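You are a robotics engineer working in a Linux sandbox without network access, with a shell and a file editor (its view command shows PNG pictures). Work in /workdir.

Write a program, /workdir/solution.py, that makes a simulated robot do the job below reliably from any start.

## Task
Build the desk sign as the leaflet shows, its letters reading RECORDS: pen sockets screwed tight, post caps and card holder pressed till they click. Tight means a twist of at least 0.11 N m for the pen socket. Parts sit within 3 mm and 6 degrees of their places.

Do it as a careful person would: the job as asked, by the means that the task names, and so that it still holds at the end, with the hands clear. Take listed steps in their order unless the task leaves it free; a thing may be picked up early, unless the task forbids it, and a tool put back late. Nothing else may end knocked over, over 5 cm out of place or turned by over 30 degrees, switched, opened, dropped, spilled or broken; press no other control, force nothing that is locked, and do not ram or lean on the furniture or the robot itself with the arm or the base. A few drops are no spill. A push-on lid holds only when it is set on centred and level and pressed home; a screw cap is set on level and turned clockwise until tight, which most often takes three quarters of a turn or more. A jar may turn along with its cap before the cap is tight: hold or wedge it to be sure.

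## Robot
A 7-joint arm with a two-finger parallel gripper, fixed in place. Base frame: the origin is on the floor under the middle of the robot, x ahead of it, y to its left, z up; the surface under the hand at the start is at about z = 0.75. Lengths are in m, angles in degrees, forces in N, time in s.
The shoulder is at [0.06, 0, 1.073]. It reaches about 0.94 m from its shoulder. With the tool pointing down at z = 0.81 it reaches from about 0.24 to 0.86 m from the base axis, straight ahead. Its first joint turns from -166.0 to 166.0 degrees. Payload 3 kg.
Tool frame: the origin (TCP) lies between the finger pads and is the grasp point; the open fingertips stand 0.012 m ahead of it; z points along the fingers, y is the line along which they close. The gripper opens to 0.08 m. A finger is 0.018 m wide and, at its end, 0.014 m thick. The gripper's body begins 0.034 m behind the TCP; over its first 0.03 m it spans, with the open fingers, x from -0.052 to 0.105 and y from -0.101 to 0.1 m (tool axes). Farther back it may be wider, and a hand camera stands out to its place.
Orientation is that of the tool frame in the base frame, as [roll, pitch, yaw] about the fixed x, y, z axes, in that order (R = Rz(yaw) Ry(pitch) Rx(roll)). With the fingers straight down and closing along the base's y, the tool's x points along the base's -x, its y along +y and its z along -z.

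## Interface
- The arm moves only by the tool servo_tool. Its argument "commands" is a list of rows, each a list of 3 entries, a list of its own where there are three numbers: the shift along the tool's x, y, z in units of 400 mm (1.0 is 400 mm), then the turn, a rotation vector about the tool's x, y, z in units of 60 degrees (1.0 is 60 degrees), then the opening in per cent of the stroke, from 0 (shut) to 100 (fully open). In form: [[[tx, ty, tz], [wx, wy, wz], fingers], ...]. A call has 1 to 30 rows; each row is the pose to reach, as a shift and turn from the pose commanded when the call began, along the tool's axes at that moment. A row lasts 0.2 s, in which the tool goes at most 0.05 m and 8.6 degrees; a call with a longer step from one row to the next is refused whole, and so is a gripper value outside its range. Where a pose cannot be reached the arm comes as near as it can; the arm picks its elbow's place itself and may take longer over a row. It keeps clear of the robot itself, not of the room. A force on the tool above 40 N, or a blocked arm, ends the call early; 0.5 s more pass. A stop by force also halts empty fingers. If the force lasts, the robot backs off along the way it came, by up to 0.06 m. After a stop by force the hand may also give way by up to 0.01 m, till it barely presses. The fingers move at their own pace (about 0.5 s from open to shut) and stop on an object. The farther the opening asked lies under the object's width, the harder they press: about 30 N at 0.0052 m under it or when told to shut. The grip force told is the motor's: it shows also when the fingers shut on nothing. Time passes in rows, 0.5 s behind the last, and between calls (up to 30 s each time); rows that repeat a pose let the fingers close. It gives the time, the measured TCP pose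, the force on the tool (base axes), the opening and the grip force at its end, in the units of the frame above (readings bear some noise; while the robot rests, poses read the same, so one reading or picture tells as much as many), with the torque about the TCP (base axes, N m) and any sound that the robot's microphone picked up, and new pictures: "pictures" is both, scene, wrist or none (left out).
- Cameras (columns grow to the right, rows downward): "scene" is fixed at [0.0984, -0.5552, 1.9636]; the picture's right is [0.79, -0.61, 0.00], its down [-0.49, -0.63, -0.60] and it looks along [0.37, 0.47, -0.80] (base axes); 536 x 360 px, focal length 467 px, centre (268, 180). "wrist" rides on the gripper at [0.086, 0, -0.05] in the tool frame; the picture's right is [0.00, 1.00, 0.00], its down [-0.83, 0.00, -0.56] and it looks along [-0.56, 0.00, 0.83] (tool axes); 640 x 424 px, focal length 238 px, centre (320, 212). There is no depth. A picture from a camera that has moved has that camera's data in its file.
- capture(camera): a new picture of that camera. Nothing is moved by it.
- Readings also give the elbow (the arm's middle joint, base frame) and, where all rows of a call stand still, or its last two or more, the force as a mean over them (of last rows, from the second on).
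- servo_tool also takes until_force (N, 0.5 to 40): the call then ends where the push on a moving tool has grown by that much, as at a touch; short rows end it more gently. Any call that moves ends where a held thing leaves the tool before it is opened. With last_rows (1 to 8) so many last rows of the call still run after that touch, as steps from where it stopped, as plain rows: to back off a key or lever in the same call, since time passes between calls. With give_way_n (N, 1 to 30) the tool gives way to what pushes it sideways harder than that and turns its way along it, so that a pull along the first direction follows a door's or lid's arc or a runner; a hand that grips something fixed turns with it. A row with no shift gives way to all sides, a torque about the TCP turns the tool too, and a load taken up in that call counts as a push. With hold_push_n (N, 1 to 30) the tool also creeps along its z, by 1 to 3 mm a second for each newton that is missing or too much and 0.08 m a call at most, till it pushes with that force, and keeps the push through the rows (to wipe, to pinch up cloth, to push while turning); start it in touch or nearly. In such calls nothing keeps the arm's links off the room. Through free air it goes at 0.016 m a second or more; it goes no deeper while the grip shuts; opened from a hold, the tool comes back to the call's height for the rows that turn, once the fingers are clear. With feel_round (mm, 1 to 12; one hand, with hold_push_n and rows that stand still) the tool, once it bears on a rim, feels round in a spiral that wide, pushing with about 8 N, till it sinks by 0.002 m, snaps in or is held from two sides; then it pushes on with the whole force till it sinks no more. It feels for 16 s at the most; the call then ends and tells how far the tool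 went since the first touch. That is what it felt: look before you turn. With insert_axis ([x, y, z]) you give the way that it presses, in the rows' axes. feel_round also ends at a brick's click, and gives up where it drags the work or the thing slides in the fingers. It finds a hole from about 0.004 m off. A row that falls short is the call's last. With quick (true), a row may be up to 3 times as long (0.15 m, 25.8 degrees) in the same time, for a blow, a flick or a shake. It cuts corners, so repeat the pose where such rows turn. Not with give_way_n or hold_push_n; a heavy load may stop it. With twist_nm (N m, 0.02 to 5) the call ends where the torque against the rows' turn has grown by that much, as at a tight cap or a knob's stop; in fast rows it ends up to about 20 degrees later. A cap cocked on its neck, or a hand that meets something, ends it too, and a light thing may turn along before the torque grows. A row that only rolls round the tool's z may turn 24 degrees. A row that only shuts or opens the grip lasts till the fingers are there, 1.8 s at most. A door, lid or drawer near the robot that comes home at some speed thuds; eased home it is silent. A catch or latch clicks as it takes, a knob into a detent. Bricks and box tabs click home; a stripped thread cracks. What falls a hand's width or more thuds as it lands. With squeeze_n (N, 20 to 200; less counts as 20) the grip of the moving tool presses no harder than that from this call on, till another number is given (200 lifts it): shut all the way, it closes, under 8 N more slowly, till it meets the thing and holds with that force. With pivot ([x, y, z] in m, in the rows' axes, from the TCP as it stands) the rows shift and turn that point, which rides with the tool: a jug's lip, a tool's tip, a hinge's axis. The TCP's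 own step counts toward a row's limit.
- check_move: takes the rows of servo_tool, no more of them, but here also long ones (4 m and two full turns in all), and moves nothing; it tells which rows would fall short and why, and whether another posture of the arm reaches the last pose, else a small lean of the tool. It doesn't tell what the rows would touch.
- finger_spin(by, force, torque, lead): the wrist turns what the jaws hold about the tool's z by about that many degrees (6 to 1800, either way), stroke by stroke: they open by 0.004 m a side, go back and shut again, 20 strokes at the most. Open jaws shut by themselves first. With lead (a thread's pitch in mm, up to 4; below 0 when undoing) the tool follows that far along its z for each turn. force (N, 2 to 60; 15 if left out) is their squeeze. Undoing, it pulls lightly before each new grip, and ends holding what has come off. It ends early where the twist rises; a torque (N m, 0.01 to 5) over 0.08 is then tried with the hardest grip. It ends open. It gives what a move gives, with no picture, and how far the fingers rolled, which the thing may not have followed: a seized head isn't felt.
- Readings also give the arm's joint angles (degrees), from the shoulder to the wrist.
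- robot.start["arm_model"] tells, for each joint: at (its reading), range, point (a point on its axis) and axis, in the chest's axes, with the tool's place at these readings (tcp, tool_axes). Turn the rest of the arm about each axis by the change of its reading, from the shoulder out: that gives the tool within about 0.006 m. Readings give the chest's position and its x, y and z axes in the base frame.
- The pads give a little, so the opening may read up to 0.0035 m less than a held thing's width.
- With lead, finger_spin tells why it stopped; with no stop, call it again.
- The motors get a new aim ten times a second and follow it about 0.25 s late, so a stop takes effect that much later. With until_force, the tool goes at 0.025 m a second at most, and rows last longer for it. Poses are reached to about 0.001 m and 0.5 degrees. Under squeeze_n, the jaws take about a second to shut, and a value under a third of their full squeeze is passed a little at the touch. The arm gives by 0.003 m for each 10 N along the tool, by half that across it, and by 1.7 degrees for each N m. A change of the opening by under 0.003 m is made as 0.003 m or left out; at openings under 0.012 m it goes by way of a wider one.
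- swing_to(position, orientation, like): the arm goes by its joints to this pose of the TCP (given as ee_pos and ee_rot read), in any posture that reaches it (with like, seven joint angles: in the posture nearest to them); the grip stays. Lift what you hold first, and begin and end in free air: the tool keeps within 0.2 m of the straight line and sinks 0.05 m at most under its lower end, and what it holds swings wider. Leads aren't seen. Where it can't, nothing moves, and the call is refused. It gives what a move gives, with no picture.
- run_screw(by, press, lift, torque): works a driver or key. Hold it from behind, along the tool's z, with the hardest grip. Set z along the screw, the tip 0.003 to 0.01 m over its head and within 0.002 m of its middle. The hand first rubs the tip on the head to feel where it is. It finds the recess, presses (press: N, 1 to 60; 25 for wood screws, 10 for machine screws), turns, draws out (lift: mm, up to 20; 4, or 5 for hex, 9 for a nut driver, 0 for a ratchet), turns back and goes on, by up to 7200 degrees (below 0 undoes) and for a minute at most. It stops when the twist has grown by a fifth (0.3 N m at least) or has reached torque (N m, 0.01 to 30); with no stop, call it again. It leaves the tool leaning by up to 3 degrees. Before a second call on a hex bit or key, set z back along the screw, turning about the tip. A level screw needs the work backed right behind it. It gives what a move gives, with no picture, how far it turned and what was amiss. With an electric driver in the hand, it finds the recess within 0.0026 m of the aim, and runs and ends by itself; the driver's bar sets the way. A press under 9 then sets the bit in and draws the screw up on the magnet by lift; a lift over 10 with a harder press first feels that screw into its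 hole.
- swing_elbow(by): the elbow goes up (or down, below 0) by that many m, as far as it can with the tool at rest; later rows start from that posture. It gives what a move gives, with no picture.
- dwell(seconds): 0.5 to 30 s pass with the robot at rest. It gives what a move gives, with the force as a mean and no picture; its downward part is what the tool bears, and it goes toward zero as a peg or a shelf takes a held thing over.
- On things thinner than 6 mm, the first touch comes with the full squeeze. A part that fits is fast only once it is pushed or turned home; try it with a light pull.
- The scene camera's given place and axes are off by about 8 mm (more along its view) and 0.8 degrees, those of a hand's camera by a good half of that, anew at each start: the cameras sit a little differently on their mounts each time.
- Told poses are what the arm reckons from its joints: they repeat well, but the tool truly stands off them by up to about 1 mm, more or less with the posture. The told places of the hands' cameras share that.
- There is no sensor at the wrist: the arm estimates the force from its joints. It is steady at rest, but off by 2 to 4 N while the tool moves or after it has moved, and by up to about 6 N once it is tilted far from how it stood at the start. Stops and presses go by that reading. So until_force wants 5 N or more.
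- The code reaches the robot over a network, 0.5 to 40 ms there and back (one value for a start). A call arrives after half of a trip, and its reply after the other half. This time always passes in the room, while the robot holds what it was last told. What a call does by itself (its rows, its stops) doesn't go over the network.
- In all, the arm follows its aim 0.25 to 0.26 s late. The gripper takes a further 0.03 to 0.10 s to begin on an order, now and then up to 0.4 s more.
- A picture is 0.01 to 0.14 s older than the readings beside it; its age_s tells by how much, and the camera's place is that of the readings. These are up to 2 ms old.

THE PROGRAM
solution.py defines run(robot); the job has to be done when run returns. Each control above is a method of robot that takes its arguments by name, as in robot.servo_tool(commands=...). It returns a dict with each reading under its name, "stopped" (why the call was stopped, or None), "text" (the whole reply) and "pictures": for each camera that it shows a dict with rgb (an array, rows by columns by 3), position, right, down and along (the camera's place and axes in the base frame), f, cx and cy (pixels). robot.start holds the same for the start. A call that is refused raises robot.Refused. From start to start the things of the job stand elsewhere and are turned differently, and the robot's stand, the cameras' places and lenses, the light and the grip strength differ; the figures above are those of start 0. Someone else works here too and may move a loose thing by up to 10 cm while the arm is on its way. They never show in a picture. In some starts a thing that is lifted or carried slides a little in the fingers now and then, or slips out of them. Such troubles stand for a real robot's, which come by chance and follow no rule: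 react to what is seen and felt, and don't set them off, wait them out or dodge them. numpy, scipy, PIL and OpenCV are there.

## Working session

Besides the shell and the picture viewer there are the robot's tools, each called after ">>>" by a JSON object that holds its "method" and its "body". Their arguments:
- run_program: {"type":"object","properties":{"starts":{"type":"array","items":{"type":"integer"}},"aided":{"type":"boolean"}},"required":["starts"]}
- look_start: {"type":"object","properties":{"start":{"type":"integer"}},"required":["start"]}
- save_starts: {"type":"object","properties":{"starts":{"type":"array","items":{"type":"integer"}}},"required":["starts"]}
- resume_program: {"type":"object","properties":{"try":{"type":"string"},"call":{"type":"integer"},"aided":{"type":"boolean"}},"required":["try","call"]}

Start 0 reads:
time_s: 0.0
ee_pos: [0.3481, 0.4384, 1.0735]
ee_rot: [-180.0, 0.0, -179.9]
ft_force: [0.0, 0.0, 0.0]
torque: [0.0, 0.0, 0.0]
finger_gap: 0.08
finger_force: 0.0
joint angles: [56.5, -3.9, 0.2, 122.9, 0.0, 61.1, 56.6]
elbow: [0.0931, 0.051, 1.3942]
chest position: [0.0, 0.0001, 1.0733]
chest axes: [[1.0, -0.0002, 0.0], [0.0002, 1.0, 0.0], [0.0, 0.0, 1.0]]
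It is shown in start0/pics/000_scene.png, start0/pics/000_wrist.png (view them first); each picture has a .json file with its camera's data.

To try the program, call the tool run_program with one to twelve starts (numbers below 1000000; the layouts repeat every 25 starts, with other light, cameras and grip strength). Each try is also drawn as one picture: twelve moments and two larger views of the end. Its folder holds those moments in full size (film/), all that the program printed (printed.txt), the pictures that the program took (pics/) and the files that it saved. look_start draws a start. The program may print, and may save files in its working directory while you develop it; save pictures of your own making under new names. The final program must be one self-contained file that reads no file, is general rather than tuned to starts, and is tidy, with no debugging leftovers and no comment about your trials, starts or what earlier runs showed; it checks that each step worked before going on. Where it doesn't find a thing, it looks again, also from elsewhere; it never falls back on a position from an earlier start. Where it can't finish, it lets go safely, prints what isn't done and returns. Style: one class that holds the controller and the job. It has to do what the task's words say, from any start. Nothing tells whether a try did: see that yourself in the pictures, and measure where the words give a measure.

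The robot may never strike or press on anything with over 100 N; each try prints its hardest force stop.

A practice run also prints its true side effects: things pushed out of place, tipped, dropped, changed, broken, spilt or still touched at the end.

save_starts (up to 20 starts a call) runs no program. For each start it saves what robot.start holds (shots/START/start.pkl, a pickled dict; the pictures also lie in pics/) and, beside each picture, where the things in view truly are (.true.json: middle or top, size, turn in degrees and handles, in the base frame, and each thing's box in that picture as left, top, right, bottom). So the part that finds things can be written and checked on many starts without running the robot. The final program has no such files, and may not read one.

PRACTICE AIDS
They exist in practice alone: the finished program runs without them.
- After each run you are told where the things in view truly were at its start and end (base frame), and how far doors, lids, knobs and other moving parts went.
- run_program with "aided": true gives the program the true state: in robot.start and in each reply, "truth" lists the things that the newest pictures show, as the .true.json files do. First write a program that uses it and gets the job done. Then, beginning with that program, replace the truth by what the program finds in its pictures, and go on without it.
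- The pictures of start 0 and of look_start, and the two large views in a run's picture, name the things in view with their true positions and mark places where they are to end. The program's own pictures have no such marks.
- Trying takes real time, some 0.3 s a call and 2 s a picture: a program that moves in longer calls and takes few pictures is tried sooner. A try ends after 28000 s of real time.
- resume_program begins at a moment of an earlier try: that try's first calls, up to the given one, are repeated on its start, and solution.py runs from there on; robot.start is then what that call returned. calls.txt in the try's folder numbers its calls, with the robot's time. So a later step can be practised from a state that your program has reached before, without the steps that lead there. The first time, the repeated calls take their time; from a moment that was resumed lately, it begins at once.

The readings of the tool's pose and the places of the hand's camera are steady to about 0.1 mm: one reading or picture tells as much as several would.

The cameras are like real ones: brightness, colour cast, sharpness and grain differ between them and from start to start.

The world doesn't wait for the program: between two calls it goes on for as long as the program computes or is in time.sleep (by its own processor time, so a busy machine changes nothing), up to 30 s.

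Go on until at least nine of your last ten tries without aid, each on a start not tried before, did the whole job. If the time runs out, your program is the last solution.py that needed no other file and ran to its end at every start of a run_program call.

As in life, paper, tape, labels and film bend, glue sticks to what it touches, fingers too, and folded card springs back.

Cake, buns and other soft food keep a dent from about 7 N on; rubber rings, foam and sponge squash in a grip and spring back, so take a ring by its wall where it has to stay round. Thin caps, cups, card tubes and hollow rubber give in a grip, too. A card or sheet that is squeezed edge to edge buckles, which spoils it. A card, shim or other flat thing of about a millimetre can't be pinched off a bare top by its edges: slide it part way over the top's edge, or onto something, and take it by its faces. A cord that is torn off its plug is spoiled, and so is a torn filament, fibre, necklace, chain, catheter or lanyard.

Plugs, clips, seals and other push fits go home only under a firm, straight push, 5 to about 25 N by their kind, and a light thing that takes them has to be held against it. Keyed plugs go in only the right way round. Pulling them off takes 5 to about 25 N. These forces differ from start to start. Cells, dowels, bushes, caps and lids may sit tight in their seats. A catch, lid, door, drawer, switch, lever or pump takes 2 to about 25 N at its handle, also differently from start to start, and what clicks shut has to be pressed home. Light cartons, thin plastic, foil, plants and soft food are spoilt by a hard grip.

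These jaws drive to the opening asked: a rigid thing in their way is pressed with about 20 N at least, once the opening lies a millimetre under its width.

```bash
cd /workdir; ls -laR . | head -50; cat start0/pics/*.json; nproc; free -g; python3 -V
```

```text
.:
total 16
drwxr-xr-x  4 agent agent 4096 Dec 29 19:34 .
drwxr-xr-x 22 root  root  4096 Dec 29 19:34 ..
drwxr-xr-x  2 agent agent 4096 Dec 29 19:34 pics
drwxr-xr-x  3 agent agent 4096 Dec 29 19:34 start0

./pics:
total 8
drwxr-xr-x 2 agent agent 4096 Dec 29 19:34 .
drwxr-xr-x 4 agent agent 4096 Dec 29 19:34 ..

./start0:
total 12
drwxr-xr-x 3 agent agent 4096 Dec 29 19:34 .
drwxr-xr-x 4 agent agent 4096 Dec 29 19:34 ..
drwxr-xr-x 2 agent agent 4096 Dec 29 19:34 pics

./start0/pics:
total 648
drwxr-xr-x 2 agent agent   4096 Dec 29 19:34 .
drwxr-xr-x 3 agent agent   4096 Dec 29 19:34 ..
-rw-r--r-- 1 agent agent    199 Jan  1  1970 000_scene.json
-rw-r--r-- 1 agent agent 313845 Jan  1  1970 000_scene.png
-rw-r--r-- 1 agent agent    197 Jan  1  1970 000_wrist.json
-rw-r--r-- 1 agent agent 330167 Jan  1  1970 000_wrist.png
{"position": [0.0984, -0.5552, 1.9636], "right": [0.7923, -0.6101, 0.0], "down": [-0.4885, -0.6344, -0.5991], "along": [0.3655, 0.4747, -0.8007], "f": 466.6, "cx": 268.0, "cy": 180.0, "age_s": 0.087}{"position": [0.2606, 0.4376, 1.1235], "right": [0.0007, 1.0, -0.0008], "down": [0.8269, -0.0001, 0.5624], "along": [0.5624, -0.0011, -0.8269], "f": 237.7, "cx": 320.0, "cy": 212.0, "age_s": 0.023}2
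               total        used        free      shared  buff/cache   available
Mem:               3           0           3           0           0           3
Swap:              0           0           0
Python 3.13.15
```

View /workdir/start0/pics/000_scene.png

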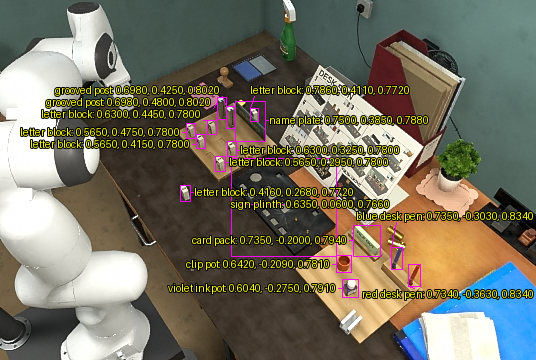

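View /workdir/start0/pics/000_wrist.png

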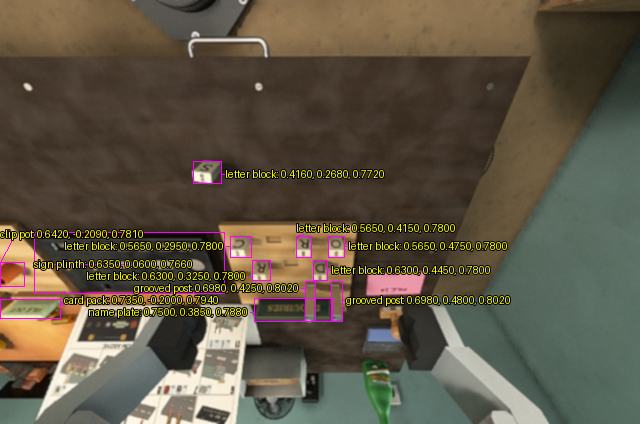

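>>> {"method": "save_starts", "body": {"starts": [0,1,2,3,4,5,6,7,8,9,10,11,12,13,14,15,16,17,18,19]}}

```text
shots/0: start.pkl, pics/000_scene.true.json, pics/000_wrist.true.json
shots/1: start.pkl, pics/000_scene.true.json, pics/000_wrist.true.json
shots/2: start.pkl, pics/000_scene.true.json, pics/000_wrist.true.json
shots/3: start.pkl, pics/000_scene.true.json, pics/000_wrist.true.json
shots/4: start.pkl, pics/000_scene.true.json, pics/000_wrist.true.json
shots/5: start.pkl, pics/000_scene.true.json, pics/000_wrist.true.json
shots/6: start.pkl, pics/000_scene.true.json, pics/000_wrist.true.json
shots/7: start.pkl, pics/000_scene.true.json, pics/000_wrist.true.json
shots/8: start.pkl, pics/000_scene.true.json, pics/000_wrist.true.json
shots/9: start.pkl, pics/000_scene.true.json, pics/000_wrist.true.json
shots/10: start.pkl, pics/000_scene.true.json, pics/000_wrist.true.json
shots/11: start.pkl, pics/000_scene.true.json, pics/000_wrist.true.json
shots/12: start.pkl, pics/000_scene.true.json, pics/000_wrist.true.json
shots/13: start.pkl, pics/000_scene.true.json, pics/000_wrist.true.json
shots/14: start.pkl, pics/000_scene.true.json, pics/000_wrist.true.json
shots/15: start.pkl, pics/000_scene.true.json, pics/000_wrist.true.json
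shots/16: start.pkl, pics/000_scene.true.json, pics/000_wrist.true.json
shots/17: start.pkl, pics/000_scene.true.json, pics/000_wrist.true.json
shots/18: start.pkl, pics/000_scene.true.json, pics/000_wrist.true.json
shots/19: start.pkl, pics/000_scene.true.json, pics/000_wrist.true.json
```

>>> {"method": "save_starts", "body": {"starts": [20,21,22,23,24]}}

```text
shots/20: start.pkl, pics/000_scene.true.json, pics/000_wrist.true.json
shots/21: start.pkl, pics/000_scene.true.json, pics/000_wrist.true.json
shots/22: start.pkl, pics/000_scene.true.json, pics/000_wrist.true.json
shots/23: start.pkl, pics/000_scene.true.json, pics/000_wrist.true.json
shots/24: start.pkl, pics/000_scene.true.json, pics/000_wrist.true.json
```

```bash
cd /workdir; ls -R shots/0; cat shots/0/pics/000_scene.true.json; echo; cat shots/0/pics/000_wrist.true.json; python3 -c "
import pickle
d=pickle.load(open('shots/0/start.pkl','rb'))
for k,v in d.items():
    if k!='pictures': print(k,v)
"
```

```text
shots/0:
pics
start.pkl

shots/0/pics:
000_scene.json
000_scene.png
000_scene.true.json
000_wrist.json
000_wrist.png
000_wrist.true.json
{"time_s": 0.0, "things": [{"name": "sign plinth", "centre": [0.635, 0.06, 0.766], "size": [0.32, 0.16, 0.033], "yaw": -90.0, "tilt": 0, "foot_top_z": [0.75, 0.783], "box": [231, 158, 336, 256]}, {"name": "letter block", "centre": [0.565, 0.415, 0.78], "size": [0.026, 0.016, 0.044], "yaw": -90.0, "tilt": 0, "foot_top_z": [0.758, 0.802], "box": [196, 134, 205, 148]}, {"name": "letter block", "centre": [0.786, 0.411, 0.772], "size": [0.026, 0.016, 0.044], "yaw": 80.0, "tilt": 0, "foot_top_z": [0.75, 0.794], "box": [250, 108, 258, 121]}, {"name": "letter block", "centre": [0.565, 0.295, 0.78], "size": [0.026, 0.016, 0.044], "yaw": -90.0, "tilt": 0, "foot_top_z":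 [0.758, 0.802], "box": [215, 156, 225, 171]}, {"name": "letter block", "centre": [0.565, 0.475, 0.78], "size": [0.026, 0.016, 0.044], "yaw": -90.0, "tilt": 0, "foot_top_z": [0.758, 0.802], "box": [186, 123, 195, 138]}, {"name": "letter block", "centre": [0.63, 0.325, 0.78], "size": [0.026, 0.016, 0.044], "yaw": -90.0, "tilt": 0, "foot_top_z": [0.758, 0.802], "box": [227, 141, 236, 156]}, {"name": "letter block", "centre": [0.63, 0.445, 0.78], "size": [0.026, 0.016, 0.044], "yaw": -90.0, "tilt": 0, "foot_top_z": [0.758, 0.802], "box": [207, 120, 216, 134]}, {"name": "letter block", "centre": [0.416, 0.268, 0.772], "size": [0.026, 0.016, 0.044], "yaw": -98.0, "tilt": 0, "foot_top_z": [0.75, 0.794], "box": [180, 185, 190, 201]}, {"name": "grooved post", "centre": [0.698, 0.48, 0.802], "size": [0.018, 0.018, 0.088], "yaw": -90.0, "tilt": 0, "foot_top_z": [0.758, 0.846], "box": [217, 97, 226, 119]}, {"name": "grooved post", "centre": [0.698, 0.425, 0.802], "size": [0.018, 0.018, 0.088], "yaw": -90.0, "tilt": 0, "foot_top_z": [0.758, 0.846], "box": [226, 106, 235, 128]}, {"name": "name plate", "centre": [0.75, 0.385, 0.788], "size": [0.172, 0.005, 0.06], "yaw": -90.0, "tilt": 0, "foot_top_z": [0.758, 0.818], "box": [235, 101, 265, 141]}, {"name": "red desk pen", "centre": [0.734, -0.363, 0.834], "size": [0.011, 0.011, 0.132], "yaw": -90.0, "tilt": 2, "foot_top_z": [0.768, 0.9], "box": [408, 264, 420, 286]}, {"name": "blue desk pen", "centre": [0.735, -0.303, 0.834], "size": [0.011, 0.011, 0.132], "yaw": -90.0, "tilt": 2, "foot_top_z": [0.768, 0.9], "box": [391, 247, 402, 269]}, {"name": "clip pot", "centre": [0.642, -0.209, 0.781], "size": [0.036, 0.036, 0.034], "yaw": -18.0, "tilt": 0, "foot_top_z": [0.764, 0.798], "box": [336, 255, 351, 272]}, {"name": "card pack", "centre":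 [0.735, -0.2, 0.794], "size": [0.088, 0.012, 0.052], "yaw": -90.0, "tilt": 0, "foot_top_z": [0.768, 0.82], "box": [353, 225, 380, 256]}, {"name": "violet inkpot", "centre": [0.604, -0.275, 0.791], "size": [0.031, 0.024, 0.054], "yaw": -15.0, "tilt": 0, "foot_top_z": [0.764, 0.818], "box": [342, 279, 358, 297]}]}
{"time_s": 0.0, "things": [{"name": "sign plinth", "centre": [0.635, 0.06, 0.766], "size": [0.32, 0.16, 0.033], "yaw": -90.0, "tilt": 0, "foot_top_z": [0.75, 0.783], "box": [34, 232, 224, 293]}, {"name": "letter block", "centre": [0.565, 0.415, 0.78], "size": [0.026, 0.016, 0.044], "yaw": -90.0, "tilt": 0, "foot_top_z": [0.758, 0.802], "box": [296, 236, 311, 257]}, {"name": "letter block", "centre": [0.786, 0.411, 0.772], "size": [0.026, 0.016, 0.044], "yaw": 80.0, "tilt": 0, "foot_top_z": [0.75, 0.794]}, {"name": "letter block", "centre": [0.565, 0.295, 0.78], "size": [0.026, 0.016, 0.044], "yaw": -90.0, "tilt": 0, "foot_top_z": [0.758, 0.802], "box": [230, 236, 251, 257]}, {"name": "letter block", "centre": [0.565, 0.475, 0.78], "size": [0.026, 0.016, 0.044], "yaw": -90.0, "tilt": 0, "foot_top_z": [0.758, 0.802], "box": [328, 236, 344, 257]}, {"name": "letter block", "centre": [0.63, 0.325, 0.78], "size": [0.026, 0.016, 0.044], "yaw": -90.0, "tilt": 0, "foot_top_z": [0.758, 0.802], "box": [252, 260, 270, 280]}, {"name": "letter block", "centre": [0.63, 0.445, 0.78], "size": [0.026, 0.016, 0.044], "yaw": -90.0, "tilt": 0, "foot_top_z": [0.758, 0.802], "box": [313, 260, 327, 280]}, {"name": "letter block", "centre": [0.416, 0.268, 0.772], "size": [0.026, 0.016, 0.044], "yaw": -98.0, "tilt": 0, "foot_top_z": [0.75, 0.794], "box": [193, 161, 221, 183]}, {"name": "grooved post", "centre": [0.698, 0.48, 0.802], "size": [0.018, 0.018, 0.088], "yaw": -90.0, "tilt": 0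, "foot_top_z": [0.758, 0.846], "box": [331, 281, 342, 321]}, {"name": "grooved post", "centre": [0.698, 0.425, 0.802], "size": [0.018, 0.018, 0.088], "yaw": -90.0, "tilt": 0, "foot_top_z": [0.758, 0.846], "box": [305, 281, 315, 321]}, {"name": "name plate", "centre": [0.75, 0.385, 0.788], "size": [0.172, 0.005, 0.06], "yaw": -90.0, "tilt": 0, "foot_top_z": [0.758, 0.818], "box": [254, 298, 332, 321]}, {"name": "red desk pen", "centre": [0.734, -0.363, 0.834], "size": [0.011, 0.011, 0.132], "yaw": -90.0, "tilt": 2, "foot_top_z": [0.768, 0.9]}, {"name": "blue desk pen", "centre": [0.735, -0.303, 0.834], "size": [0.011, 0.011, 0.132], "yaw": -90.0, "tilt": 2, "foot_top_z": [0.768, 0.9]}, {"name": "clip pot", "centre": [0.642, -0.209, 0.781], "size": [0.036, 0.036, 0.034], "yaw": -18.0, "tilt": 0, "foot_top_z": [0.764, 0.798], "box": [0, 262, 24, 286]}, {"name": "card pack", "centre": [0.735, -0.2, 0.794], "size": [0.088, 0.012, 0.052], "yaw": -90.0, "tilt": 0, "foot_top_z": [0.768, 0.82], "box": [0, 299, 60, 318]}, {"name": "violet inkpot", "centre": [0.604, -0.275, 0.791], "size": [0.031, 0.024, 0.054], "yaw": -15.0, "tilt": 0, "foot_top_z": [0.764, 0.818]}]}stopped None
text time_s: 0.0
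ee_pos: [0.3481, 0.4384, 1.0735]
ee_rot: [-180.0, 0.0, -179.9]
ft_force: [0.0, 0.0, 0.0]
torque: [0.0, 0.0, 0.0]
finger_gap: 0.08
finger_force: 0.0
joint angles: [56.5, -3.9, 0.2, 122.9, 0.0, 61.1, 56.6]
elbow: [0.0931, 0.051, 1.3942]
chest position: [0.0, 0.0001, 1.0733]
chest axes: [[1.0, -0.0002, 0.0], [0.0002, 1.0, 0.0], [0.0, 0.0, 1.0]]
time_s 0.0
ee_pos [0.3481, 0.4384, 1.0735]
ee_rot [-180.0, 0.0, -179.9]
ft_force [0.0, 0.0, 0.0]
torque [0.0, 0.0, 0.0]
finger_gap 0.08
finger_force 0.0
joint angles [56.5, -3.9, 0.2, 122.9, 0.0, 61.1, 56.6]
elbow [0.0931, 0.051, 1.3942]
chest position [0.0, 0.0001, 1.0733]
chest axes [[1.0, -0.0002, 0.0], [0.0002, 1.0, 0.0], [0.0, 0.0, 1.0]]
arm_model {'at': [56.55, -3.92, 0.17, 122.87, 0.0, 61.05, 56.63], 'range': [[-164.0, 164.0], [-99.0, 99.0], [-164.0, 164.0], [6.0, 174.0], [-164.0, 164.0], [-33.0, 179.0], [-209.0, 119.0]], 'point': [[0.06, 0.0, 0.0], [0.06, 0.0, 0.0], [0.0481, -0.018, 0.3153], [0.0933, 0.0508, 0.3209], [0.2996, 0.365, 0.2073], [0.2996, 0.365, 0.2073], [0.3479, 0.4386, 0.1003]], 'axis': [[0.0, 0.0, 1.0], [-0.8343, 0.5513, 0.0], [-0.0377, -0.0571, 0.9977], [-0.8359, 0.5488, -0.0002], [0.4804, 0.7315, -0.484], [-0.8359, 0.5488, -0.0002], [0.0002, -0.0001, -1.0]], 'slides': [False, False, False, False, False, False, False], 'tcp': [0.3479, 0.4386, 0.0003], 'tool_axes': [[-1.0, -0.0014, -0.0002], [-0.0014, 1.0, -0.0001], [0.0002, -0.0001, -1.0]]}
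```

```bash
cd /workdir; mkdir -p v; python3 -c "
from PIL import Image
im=Image.open('shots/0/pics/000_scene.png'); print(im.size)
im.crop((160,40,460,350)).resize((1500,1550),Image.LANCZOS).save('v/a.png')
W=Image.new('RGB',(536*3,360*3))
for i in range(9):
    W.paste(Image.open(f'shots/{i+1}/pics/000_scene.png'),((i%3)*536,(i//3)*360))
W.save('v/b.png')
W=Image.new('RGB',(640*3,424*3))
for i in range(9):
    W.paste(Image.open(f'shots/{i+1}/pics/000_wrist.png'),((i%3)*640,(i//3)*424))
W.save('v/c.png')
"
```

```text
(536, 360)
```

View /workdir/v/a.png

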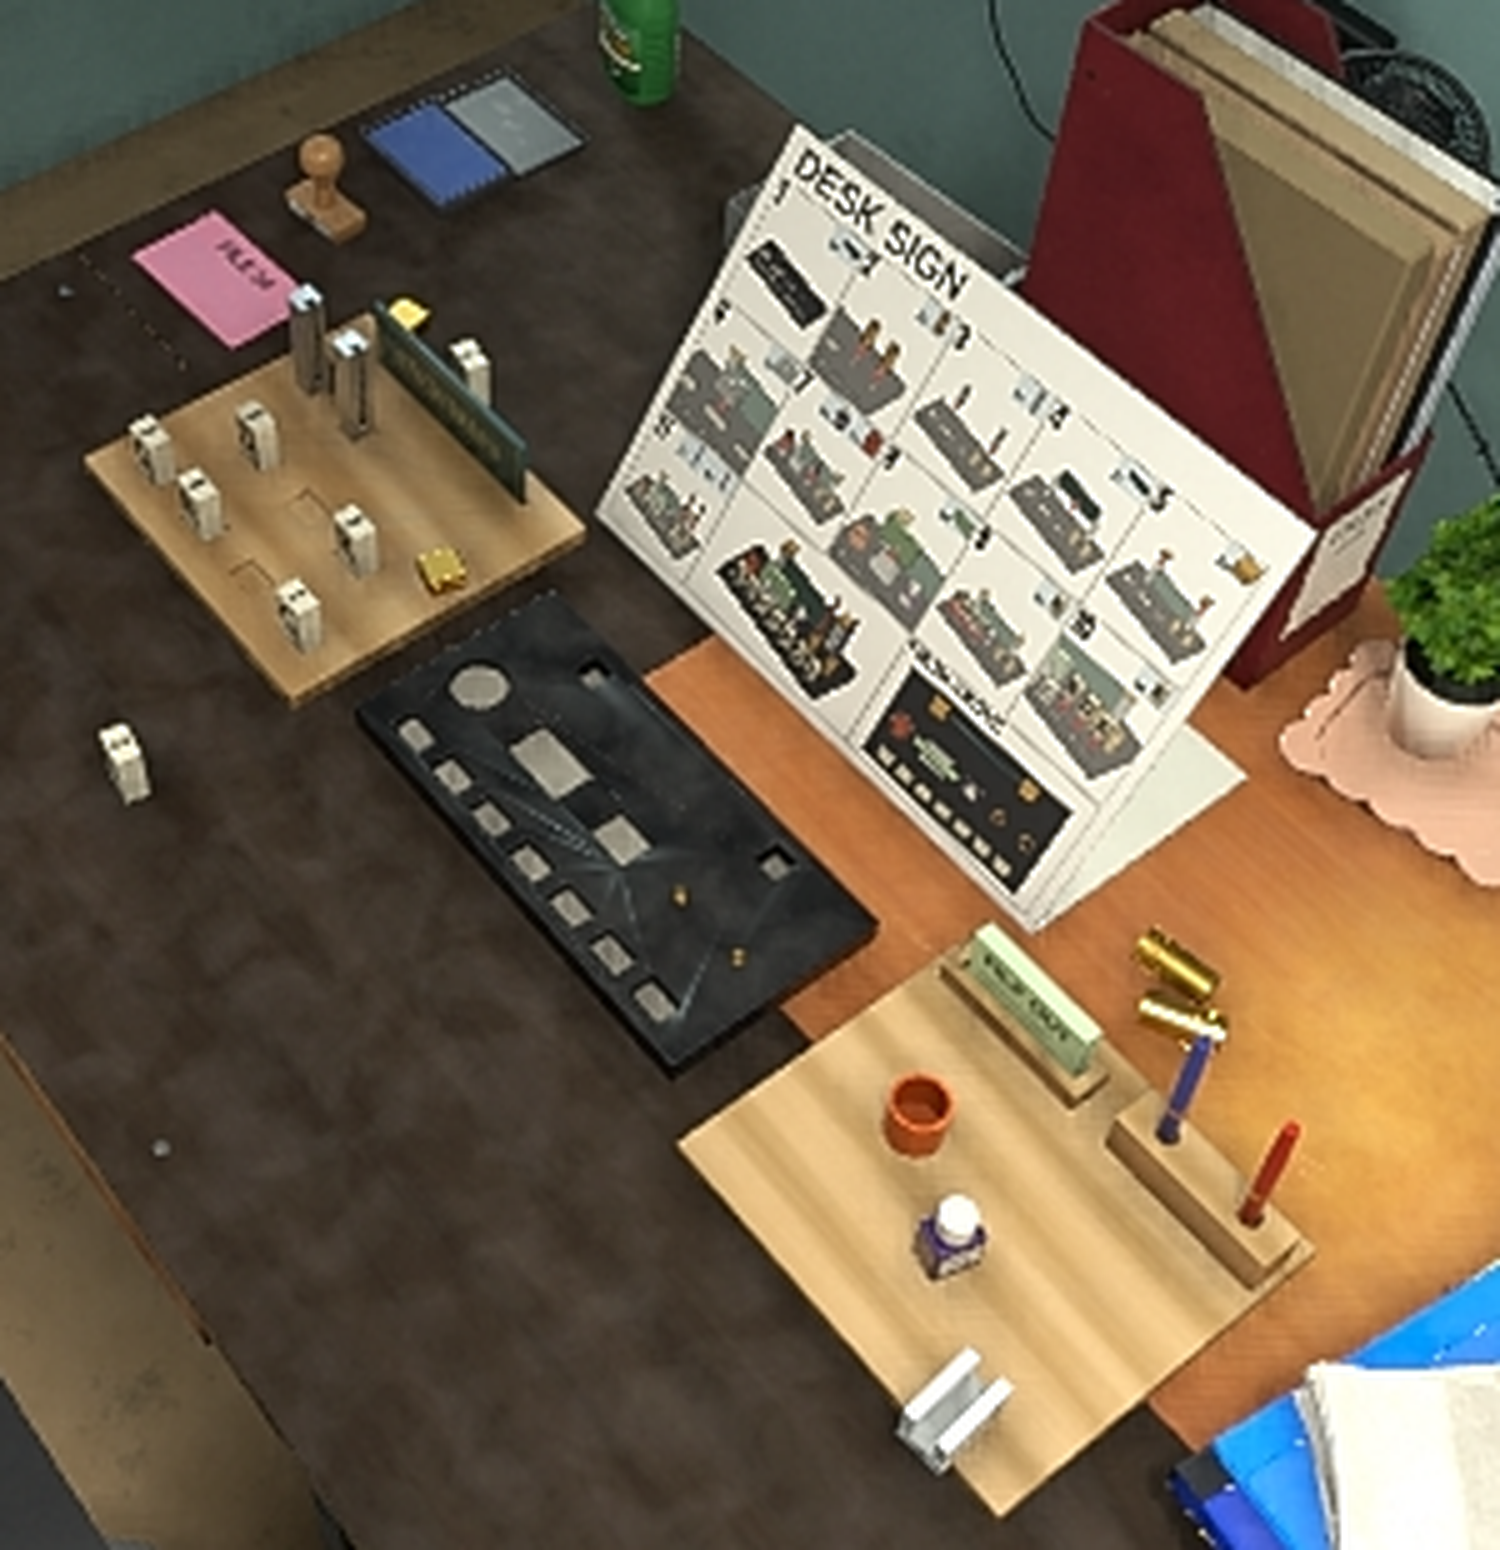

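View /workdir/v/b.png

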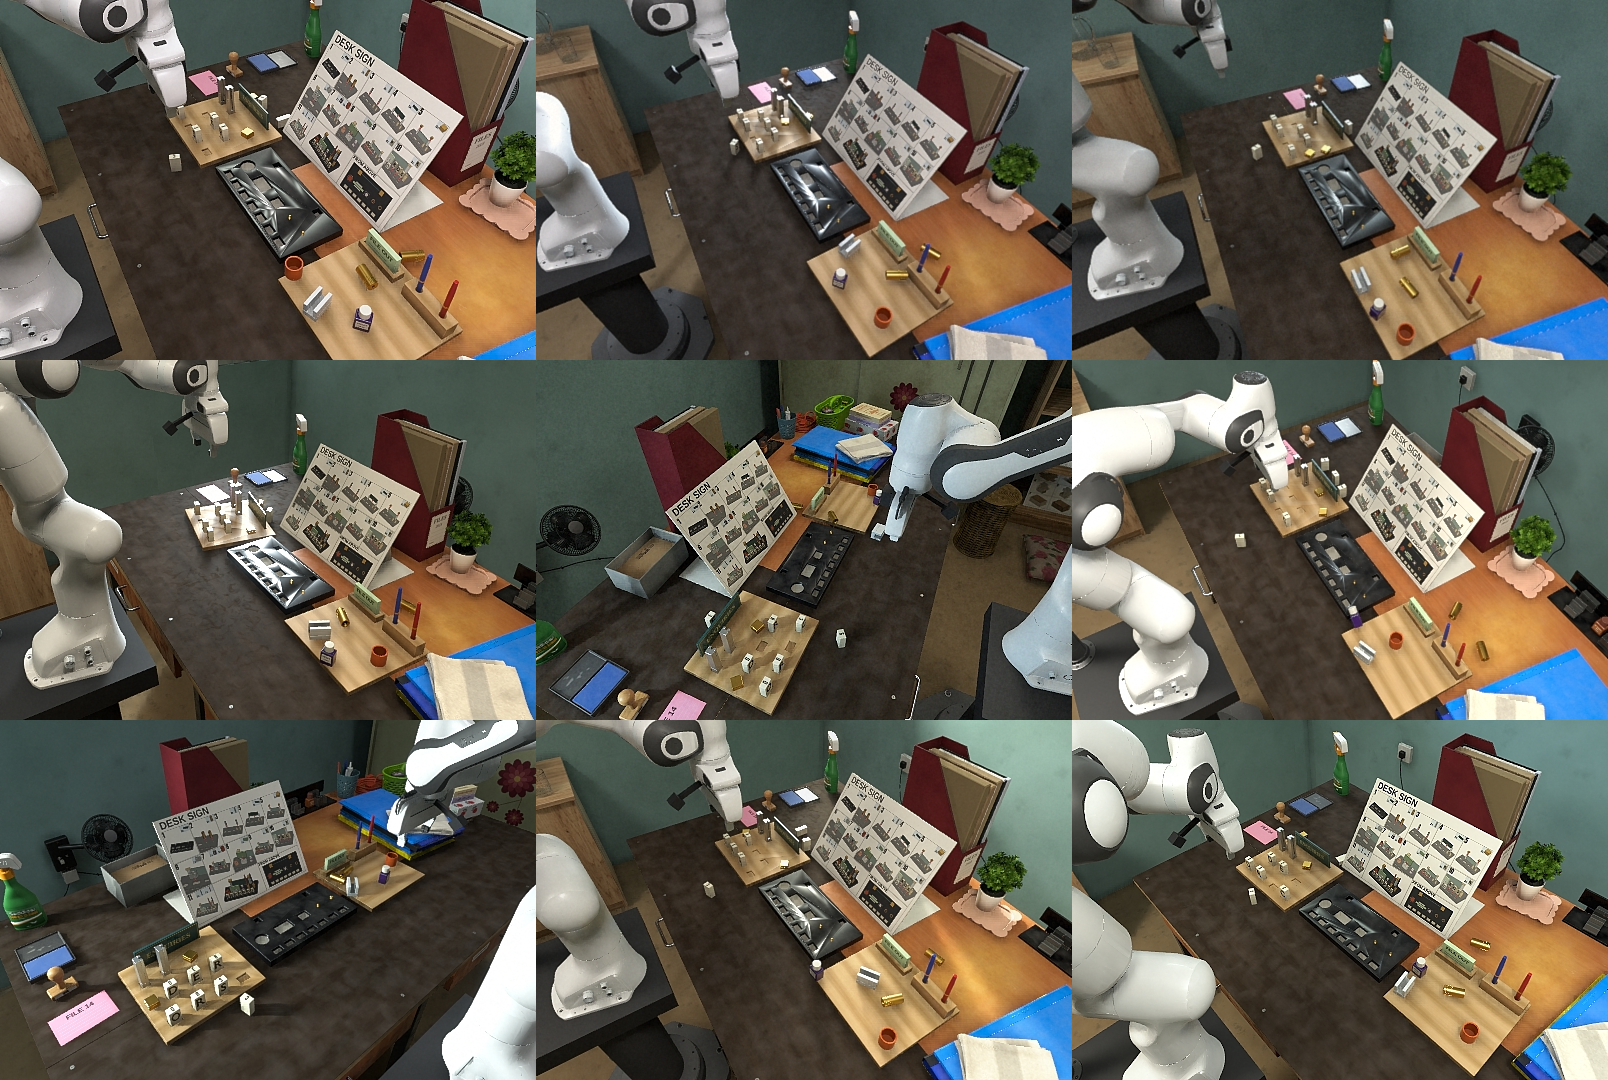

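```bash
cd /workdir; python3 -c "
import json,pickle
for s in range(25):
    d=pickle.load(open(f'shots/{s}/start.pkl','rb'))
    T={}
    for c in ('scene','wrist'):
        for t in json.load(open(f'shots/{s}/pics/000_{c}.true.json'))['things']:
            T[(t['name'],tuple(t['centre']))]=t
    print('==',s,d['ee_pos'],d['ee_rot'],d['chest position'],'wf',d['pictures']['wrist']['f'], d['pictures']['wrist']['rgb'].shape, d['pictures']['scene']['rgb'].shape)
    if s<6:
      for t in T.values(): print('  ',t['name'],t['centre'],t['size'],t['yaw'],t['tilt'])
    else:
      print('   ',[ (t['name'],t['centre'],t['yaw']) for t in T.values() if t['name'] in('sign plinth',) or t['name'] not in ('letter block','grooved post','name plate','red desk pen','blue desk pen','clip pot','card pack','violet inkpot')], len(T))
"
```

```text
== 0 [0.3481, 0.4384, 1.0735] [-180.0, 0.0, -179.9] [0.0, 0.0001, 1.0733] wf 237.7 (424, 640, 3) (360, 536, 3)
   sign plinth [0.635, 0.06, 0.766] [0.32, 0.16, 0.033] -90.0 0
   letter block [0.565, 0.415, 0.78] [0.026, 0.016, 0.044] -90.0 0
   letter block [0.786, 0.411, 0.772] [0.026, 0.016, 0.044] 80.0 0
   letter block [0.565, 0.295, 0.78] [0.026, 0.016, 0.044] -90.0 0
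   letter block [0.565, 0.475, 0.78] [0.026, 0.016, 0.044] -90.0 0
   letter block [0.63, 0.325, 0.78] [0.026, 0.016, 0.044] -90.0 0
   letter block [0.63, 0.445, 0.78] [0.026, 0.016, 0.044] -90.0 0
   letter block [0.416, 0.268, 0.772] [0.026, 0.016, 0.044] -98.0 0
   grooved post [0.698, 0.48, 0.802] [0.018, 0.018, 0.088] -90.0 0
   grooved post [0.698, 0.425, 0.802] [0.018, 0.018, 0.088] -90.0 0
   name plate [0.75, 0.385, 0.788] [0.172, 0.005, 0.06] -90.0 0
   red desk pen [0.734, -0.363, 0.834] [0.011, 0.011, 0.132] -90.0 2
   blue desk pen [0.735, -0.303, 0.834] [0.011, 0.011, 0.132] -90.0 2
   clip pot [0.642, -0.209, 0.781] [0.036, 0.036, 0.034] -18.0 0
   card pack [0.735, -0.2, 0.794] [0.088, 0.012, 0.052] -90.0 0
   violet inkpot [0.604, -0.275, 0.791] [0.031, 0.024, 0.054] -15.0 0
== 1 [0.3932, 0.118, 1.0424] [-180.0, 0.0, 179.9] [-0.0001, -0.0001, 1.073] wf 237.7 (424, 640, 3) (360, 536, 3)
   sign plinth [0.585, 0.01, 0.766] [0.32, 0.16, 0.033] -90.0 0
   letter block [0.759, 0.263, 0.763] [0.026, 0.016, 0.044] 0.0 90
   letter block [0.58, 0.335, 0.78] [0.026, 0.016, 0.044] -90.0 0
   letter block [0.426, 0.234, 0.772] [0.026, 0.016, 0.044] 160.0 0
   letter block [0.515, 0.425, 0.78] [0.026, 0.016, 0.044] -90.0 0
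   letter block [0.58, 0.275, 0.78] [0.026, 0.016, 0.044] -90.0 0
   letter block [0.741, 0.355, 0.772] [0.026, 0.016, 0.044] -154.0 0
   letter block [0.515, 0.305, 0.78] [0.026, 0.016, 0.044] -90.0 0
   grooved post [0.648, 0.43, 0.802] [0.018, 0.018, 0.088] -90.0 0
   grooved post [0.648, 0.375, 0.802] [0.018, 0.018, 0.088] -90.0 0
   name plate [0.7, 0.335, 0.788] [0.172, 0.005, 0.06] -90.0 0
   red desk pen [0.684, -0.413, 0.834] [0.011, 0.011, 0.132] -90.0 2
   blue desk pen [0.685, -0.353, 0.834] [0.011, 0.011, 0.132] -90.0 2
   clip pot [0.514, -0.189, 0.781] [0.036, 0.036, 0.034] -147.0 0
   card pack [0.685, -0.25, 0.794] [0.088, 0.012, 0.052] -90.0 0
   violet inkpot [0.563, -0.347, 0.791] [0.031, 0.024, 0.054] -48.0 0
== 2 [0.444, -0.0192, 1.0862] [180.0, 0.0, 180.0] [-0.0, -0.0001, 1.0731] wf 237.7 (424, 640, 3) (360, 536, 3)
   sign plinth [0.644, -0.147, 0.766] [0.32, 0.16, 0.033] -90.0 0
   letter block [0.565, 0.215, 0.78] [0.026, 0.016, 0.044] -90.0 0
   letter block [0.63, 0.185, 0.78] [0.026, 0.016, 0.044] -90.0 0
   letter block [0.565, 0.095, 0.78] [0.026, 0.016, 0.044] -90.0 0
   letter block [0.565, 0.275, 0.78] [0.026, 0.016, 0.044] -90.0 0
   letter block [0.63, 0.125, 0.78] [0.026, 0.016, 0.044] -90.0 0
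   letter block [0.63, 0.245, 0.78] [0.026, 0.016, 0.044] -90.0 0
   letter block [0.493, 0.136, 0.772] [0.026, 0.016, 0.044] 44.0 0
   grooved post [0.698, 0.28, 0.802] [0.018, 0.018, 0.088] -90.0 0
   grooved post [0.698, 0.225, 0.802] [0.018, 0.018, 0.088] -90.0 0
   name plate [0.75, 0.185, 0.788] [0.172, 0.005, 0.06] -90.0 0
   red desk pen [0.726, -0.561, 0.834] [0.011, 0.011, 0.132] -87.0 2
   blue desk pen [0.723, -0.501, 0.834] [0.011, 0.011, 0.132] -87.0 2
   clip pot [0.589, -0.552, 0.781] [0.036, 0.036, 0.034] -159.0 0
   card pack [0.717, -0.398, 0.794] [0.088, 0.012, 0.052] -87.0 0
   violet inkpot [0.551, -0.433, 0.791] [0.031, 0.024, 0.054] 130.0 0
== 3 [0.3761, 0.4032, 1.013] [-180.0, 0.0, 179.9] [-0.0001, 0.0001, 1.0729] wf 237.7 (424, 640, 3) (360, 536, 3)
   sign plinth [0.585, -0.04, 0.766] [0.32, 0.16, 0.033] -90.0 0
   letter block [0.515, 0.315, 0.78] [0.026, 0.016, 0.044] -90.0 0
   letter block [0.58, 0.285, 0.78] [0.026, 0.016, 0.044] -90.0 0
   letter block [0.515, 0.195, 0.78] [0.026, 0.016, 0.044] -90.0 0
   letter block [0.515, 0.375, 0.78] [0.026, 0.016, 0.044] -90.0 0
   letter block [0.58, 0.225, 0.78] [0.026, 0.016, 0.044] -90.0 0
   letter block [0.743, 0.242, 0.772] [0.026, 0.016, 0.044] 99.0 0
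   letter block [0.414, 0.253, 0.772] [0.026, 0.016, 0.044] -159.0 0
   grooved post [0.648, 0.38, 0.802] [0.018, 0.018, 0.088] -90.0 0
   grooved post [0.648, 0.325, 0.802] [0.018, 0.018, 0.088] -90.0 0
   name plate [0.7, 0.285, 0.788] [0.172, 0.005, 0.06] -90.0 0
   red desk pen [0.684, -0.463, 0.834] [0.011, 0.011, 0.132] -90.0 2
   blue desk pen [0.685, -0.403, 0.834] [0.011, 0.011, 0.132] -90.0 2
   clip pot [0.525, -0.46, 0.781] [0.036, 0.036, 0.034] -90.0 0
   card pack [0.685, -0.3, 0.794] [0.088, 0.012, 0.052] -90.0 0
   violet inkpot [0.499, -0.389, 0.791] [0.031, 0.024, 0.054] -161.0 0
== 4 [0.4688, 0.2028, 1.098] [180.0, 0.0, -180.0] [0.0, -0.0001, 1.073] wf 237.7 (424, 640, 3) (360, 536, 3)
   sign plinth [0.585, 0.01, 0.766] [0.32, 0.16, 0.033] -90.0 0
   letter block [0.733, 0.29, 0.772] [0.026, 0.016, 0.044] -140.0 0
   letter block [0.581, 0.339, 0.78] [0.026, 0.016, 0.044] -102.0 0
   letter block [0.498, 0.265, 0.78] [0.026, 0.016, 0.044] -102.0 0
   letter block [0.536, 0.441, 0.78] [0.026, 0.016, 0.044] -102.0 0
   letter block [0.568, 0.28, 0.78] [0.026, 0.016, 0.044] -102.0 0
   letter block [0.593, 0.398, 0.78] [0.026, 0.016, 0.044] -102.0 0
   letter block [0.511, 0.323, 0.78] [0.026, 0.016, 0.044] -102.0 0
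   grooved post [0.667, 0.418, 0.802] [0.018, 0.018, 0.088] -102.0 0
   grooved post [0.655, 0.364, 0.802] [0.018, 0.018, 0.088] -102.0 0
   name plate [0.698, 0.314, 0.788] [0.172, 0.005, 0.06] -102.0 0
   red desk pen [0.679, -0.409, 0.834] [0.011, 0.011, 0.132] -92.0 2
   blue desk pen [0.682, -0.349, 0.834] [0.011, 0.011, 0.132] -92.0 2
   clip pot [0.587, -0.401, 0.781] [0.036, 0.036, 0.034] -67.0 0
   card pack [0.686, -0.247, 0.794] [0.088, 0.012, 0.052] -92.0 0
   violet inkpot [0.489, -0.342, 0.791] [0.031, 0.024, 0.054] 118.0 0
== 5 [0.4531, -0.0035, 1.0299] [-180.0, 0.0, -180.0] [0.0002, 0.0, 1.0729] wf 237.7 (424, 640, 3) (360, 536, 3)
   sign plinth [0.685, -0.04, 0.766] [0.32, 0.16, 0.033] -90.0 0
   letter block [0.615, 0.315, 0.78] [0.026, 0.016, 0.044] -90.0 0
   letter block [0.835, 0.281, 0.772] [0.026, 0.016, 0.044] -91.0 0
   letter block [0.615, 0.195, 0.78] [0.026, 0.016, 0.044] -90.0 0
   letter block [0.615, 0.375, 0.78] [0.026, 0.016, 0.044] -90.0 0
   letter block [0.68, 0.225, 0.78] [0.026, 0.016, 0.044] -90.0 0
   letter block [0.68, 0.345, 0.78] [0.026, 0.016, 0.044] -90.0 0
   letter block [0.508, 0.185, 0.772] [0.026, 0.016, 0.044] -53.0 0
   grooved post [0.748, 0.38, 0.802] [0.018, 0.018, 0.088] -90.0 0
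   grooved post [0.748, 0.325, 0.802] [0.018, 0.018, 0.088] -90.0 0
   name plate [0.8, 0.285, 0.788] [0.172, 0.005, 0.06] -90.0 0
   red desk pen [0.784, -0.463, 0.834] [0.011, 0.011, 0.132] -90.0 2
   blue desk pen [0.785, -0.403, 0.834] [0.011, 0.011, 0.132] -90.0 2
   clip pot [0.625, -0.46, 0.781] [0.036, 0.036, 0.034] -90.0 0
   card pack [0.785, -0.3, 0.794] [0.088, 0.012, 0.052] -90.0 0
   violet inkpot [0.589, -0.411, 0.791] [0.031, 0.024, 0.054] 73.0 0
== 6 [0.4408, 0.2031, 1.0807] [180.0, 0.1, -180.0] [0.0001, -0.0, 1.0732] wf 237.7 (424, 640, 3) (360, 536, 3)
    [('sign plinth', [0.585, 0.06, 0.766], -90.0)] 16
== 7 [0.4311, -0.223, 1.0097] [180.0, 0.0, -179.9] [-0.0002, -0.0001, 1.073] wf 237.7 (424, 640, 3) (360, 536, 3)
    [('sign plinth', [0.585, 0.01, 0.766], -90.0)] 16
== 8 [0.4245, 0.0473, 1.0691] [-179.9, 0.0, -179.9] [0.0001, -0.0002, 1.0731] wf 237.7 (424, 640, 3) (360, 536, 3)
    [('sign plinth', [0.583, -0.093, 0.766], -90.0)] 16
== 9 [0.3825, 0.2987, 1.0072] [180.0, 0.0, -180.0] [-0.0001, -0.0001, 1.0731] wf 237.7 (424, 640, 3) (360, 536, 3)
    [('sign plinth', [0.585, 0.01, 0.766], -90.0)] 16
== 10 [0.4028, 0.2729, 0.996] [-180.0, 0.1, -179.8] [-0.0001, 0.0001, 1.073] wf 237.7 (424, 640, 3) (360, 536, 3)
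    [('sign plinth', [0.635, -0.14, 0.766], -90.0)] 16
== 11 [0.3762, 0.4147, 1.0629] [-180.0, 0.1, 179.9] [0.0001, -0.0001, 1.0729] wf 237.7 (424, 640, 3) (360, 536, 3)
    [('sign plinth', [0.585, 0.01, 0.766], -90.0)] 16
== 12 [0.3752, 0.3071, 1.0264] [180.0, 0.0, 179.9] [0.0, -0.0001, 1.073] wf 237.7 (424, 640, 3) (360, 536, 3)
    [('sign plinth', [0.685, -0.04, 0.766], -90.0)] 16
== 13 [0.4106, -0.1372, 1.0756] [-180.0, 0.0, -179.9] [0.0, -0.0, 1.0731] wf 237.7 (424, 640, 3) (360, 536, 3)
    [('sign plinth', [0.635, -0.04, 0.766], -90.0)] 16
== 14 [0.3607, 0.3248, 1.033] [180.0, 0.0, 179.9] [-0.0001, -0.0001, 1.0731] wf 237.7 (424, 640, 3) (360, 536, 3)
    [('sign plinth', [0.635, 0.01, 0.766], -90.0)] 16
== 15 [0.3336, -0.352, 1.0909] [179.9, 0.0, 180.0] [0.0, -0.0, 1.073] wf 237.7 (424, 640, 3) (360, 536, 3)
    [('sign plinth', [0.641, -0.095, 0.766], -90.0)] 16
== 16 [0.4369, 0.2107, 1.0426] [-180.0, 0.0, -180.0] [-0.0002, 0.0001, 1.0729] wf 237.7 (424, 640, 3) (360, 536, 3)
    [('sign plinth', [0.595, -0.042, 0.766], -94.0)] 16
== 17 [0.4325, 0.0168, 1.0644] [-180.0, 0.0, 180.0] [0.0, -0.0002, 1.073] wf 237.7 (424, 640, 3) (360, 536, 3)
    [('sign plinth', [0.635, 0.06, 0.766], -90.0)] 16
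== 18 [0.5316, -0.081, 1.0589] [-180.0, 0.0, 179.9] [-0.0, 0.0001, 1.0729] wf 237.7 (424, 640, 3) (360, 536, 3)
    [('sign plinth', [0.635, -0.04, 0.766], -90.0)] 16
== 19 [0.3185, -0.2704, 1.0961] [180.0, 0.0, 179.9] [0.0, -0.0002, 1.0731] wf 237.7 (424, 640, 3) (360, 536, 3)
    [('sign plinth', [0.635, -0.09, 0.766], -90.0)] 16
== 20 [0.3839, 0.172, 1.0403] [-179.9, 0.0, 179.9] [-0.0, -0.0, 1.073] wf 237.7 (424, 640, 3) (360, 536, 3)
    [('sign plinth', [0.589, 0.005, 0.766], -89.0)] 16
== 21 [0.4857, -0.0645, 1.0431] [-180.0, 0.0, 179.9] [-0.0, -0.0001, 1.0731] wf 237.7 (424, 640, 3) (360, 536, 3)
    [('sign plinth', [0.635, 0.06, 0.766], -90.0)] 16
== 22 [0.454, -0.1706, 1.099] [180.0, 0.0, -180.0] [-0.0, -0.0001, 1.0731] wf 237.7 (424, 640, 3) (360, 536, 3)
    [('sign plinth', [0.591, 0.004, 0.766], -93.0)] 16
== 23 [0.2847, -0.3962, 1.0854] [-180.0, 0.0, 179.9] [0.0, 0.0, 1.0731] wf 237.7 (424, 640, 3) (360, 536, 3)
    [('sign plinth', [0.35, -0.477, 0.766], -135.0)] 16
== 24 [0.411, -0.2579, 1.0423] [-180.0, 0.0, -180.0] [-0.0002, 0.0, 1.0728] wf 237.7 (424, 640, 3) (360, 536, 3)
    [('sign plinth', [0.456, -0.442, 0.766], -135.0)] 16
```

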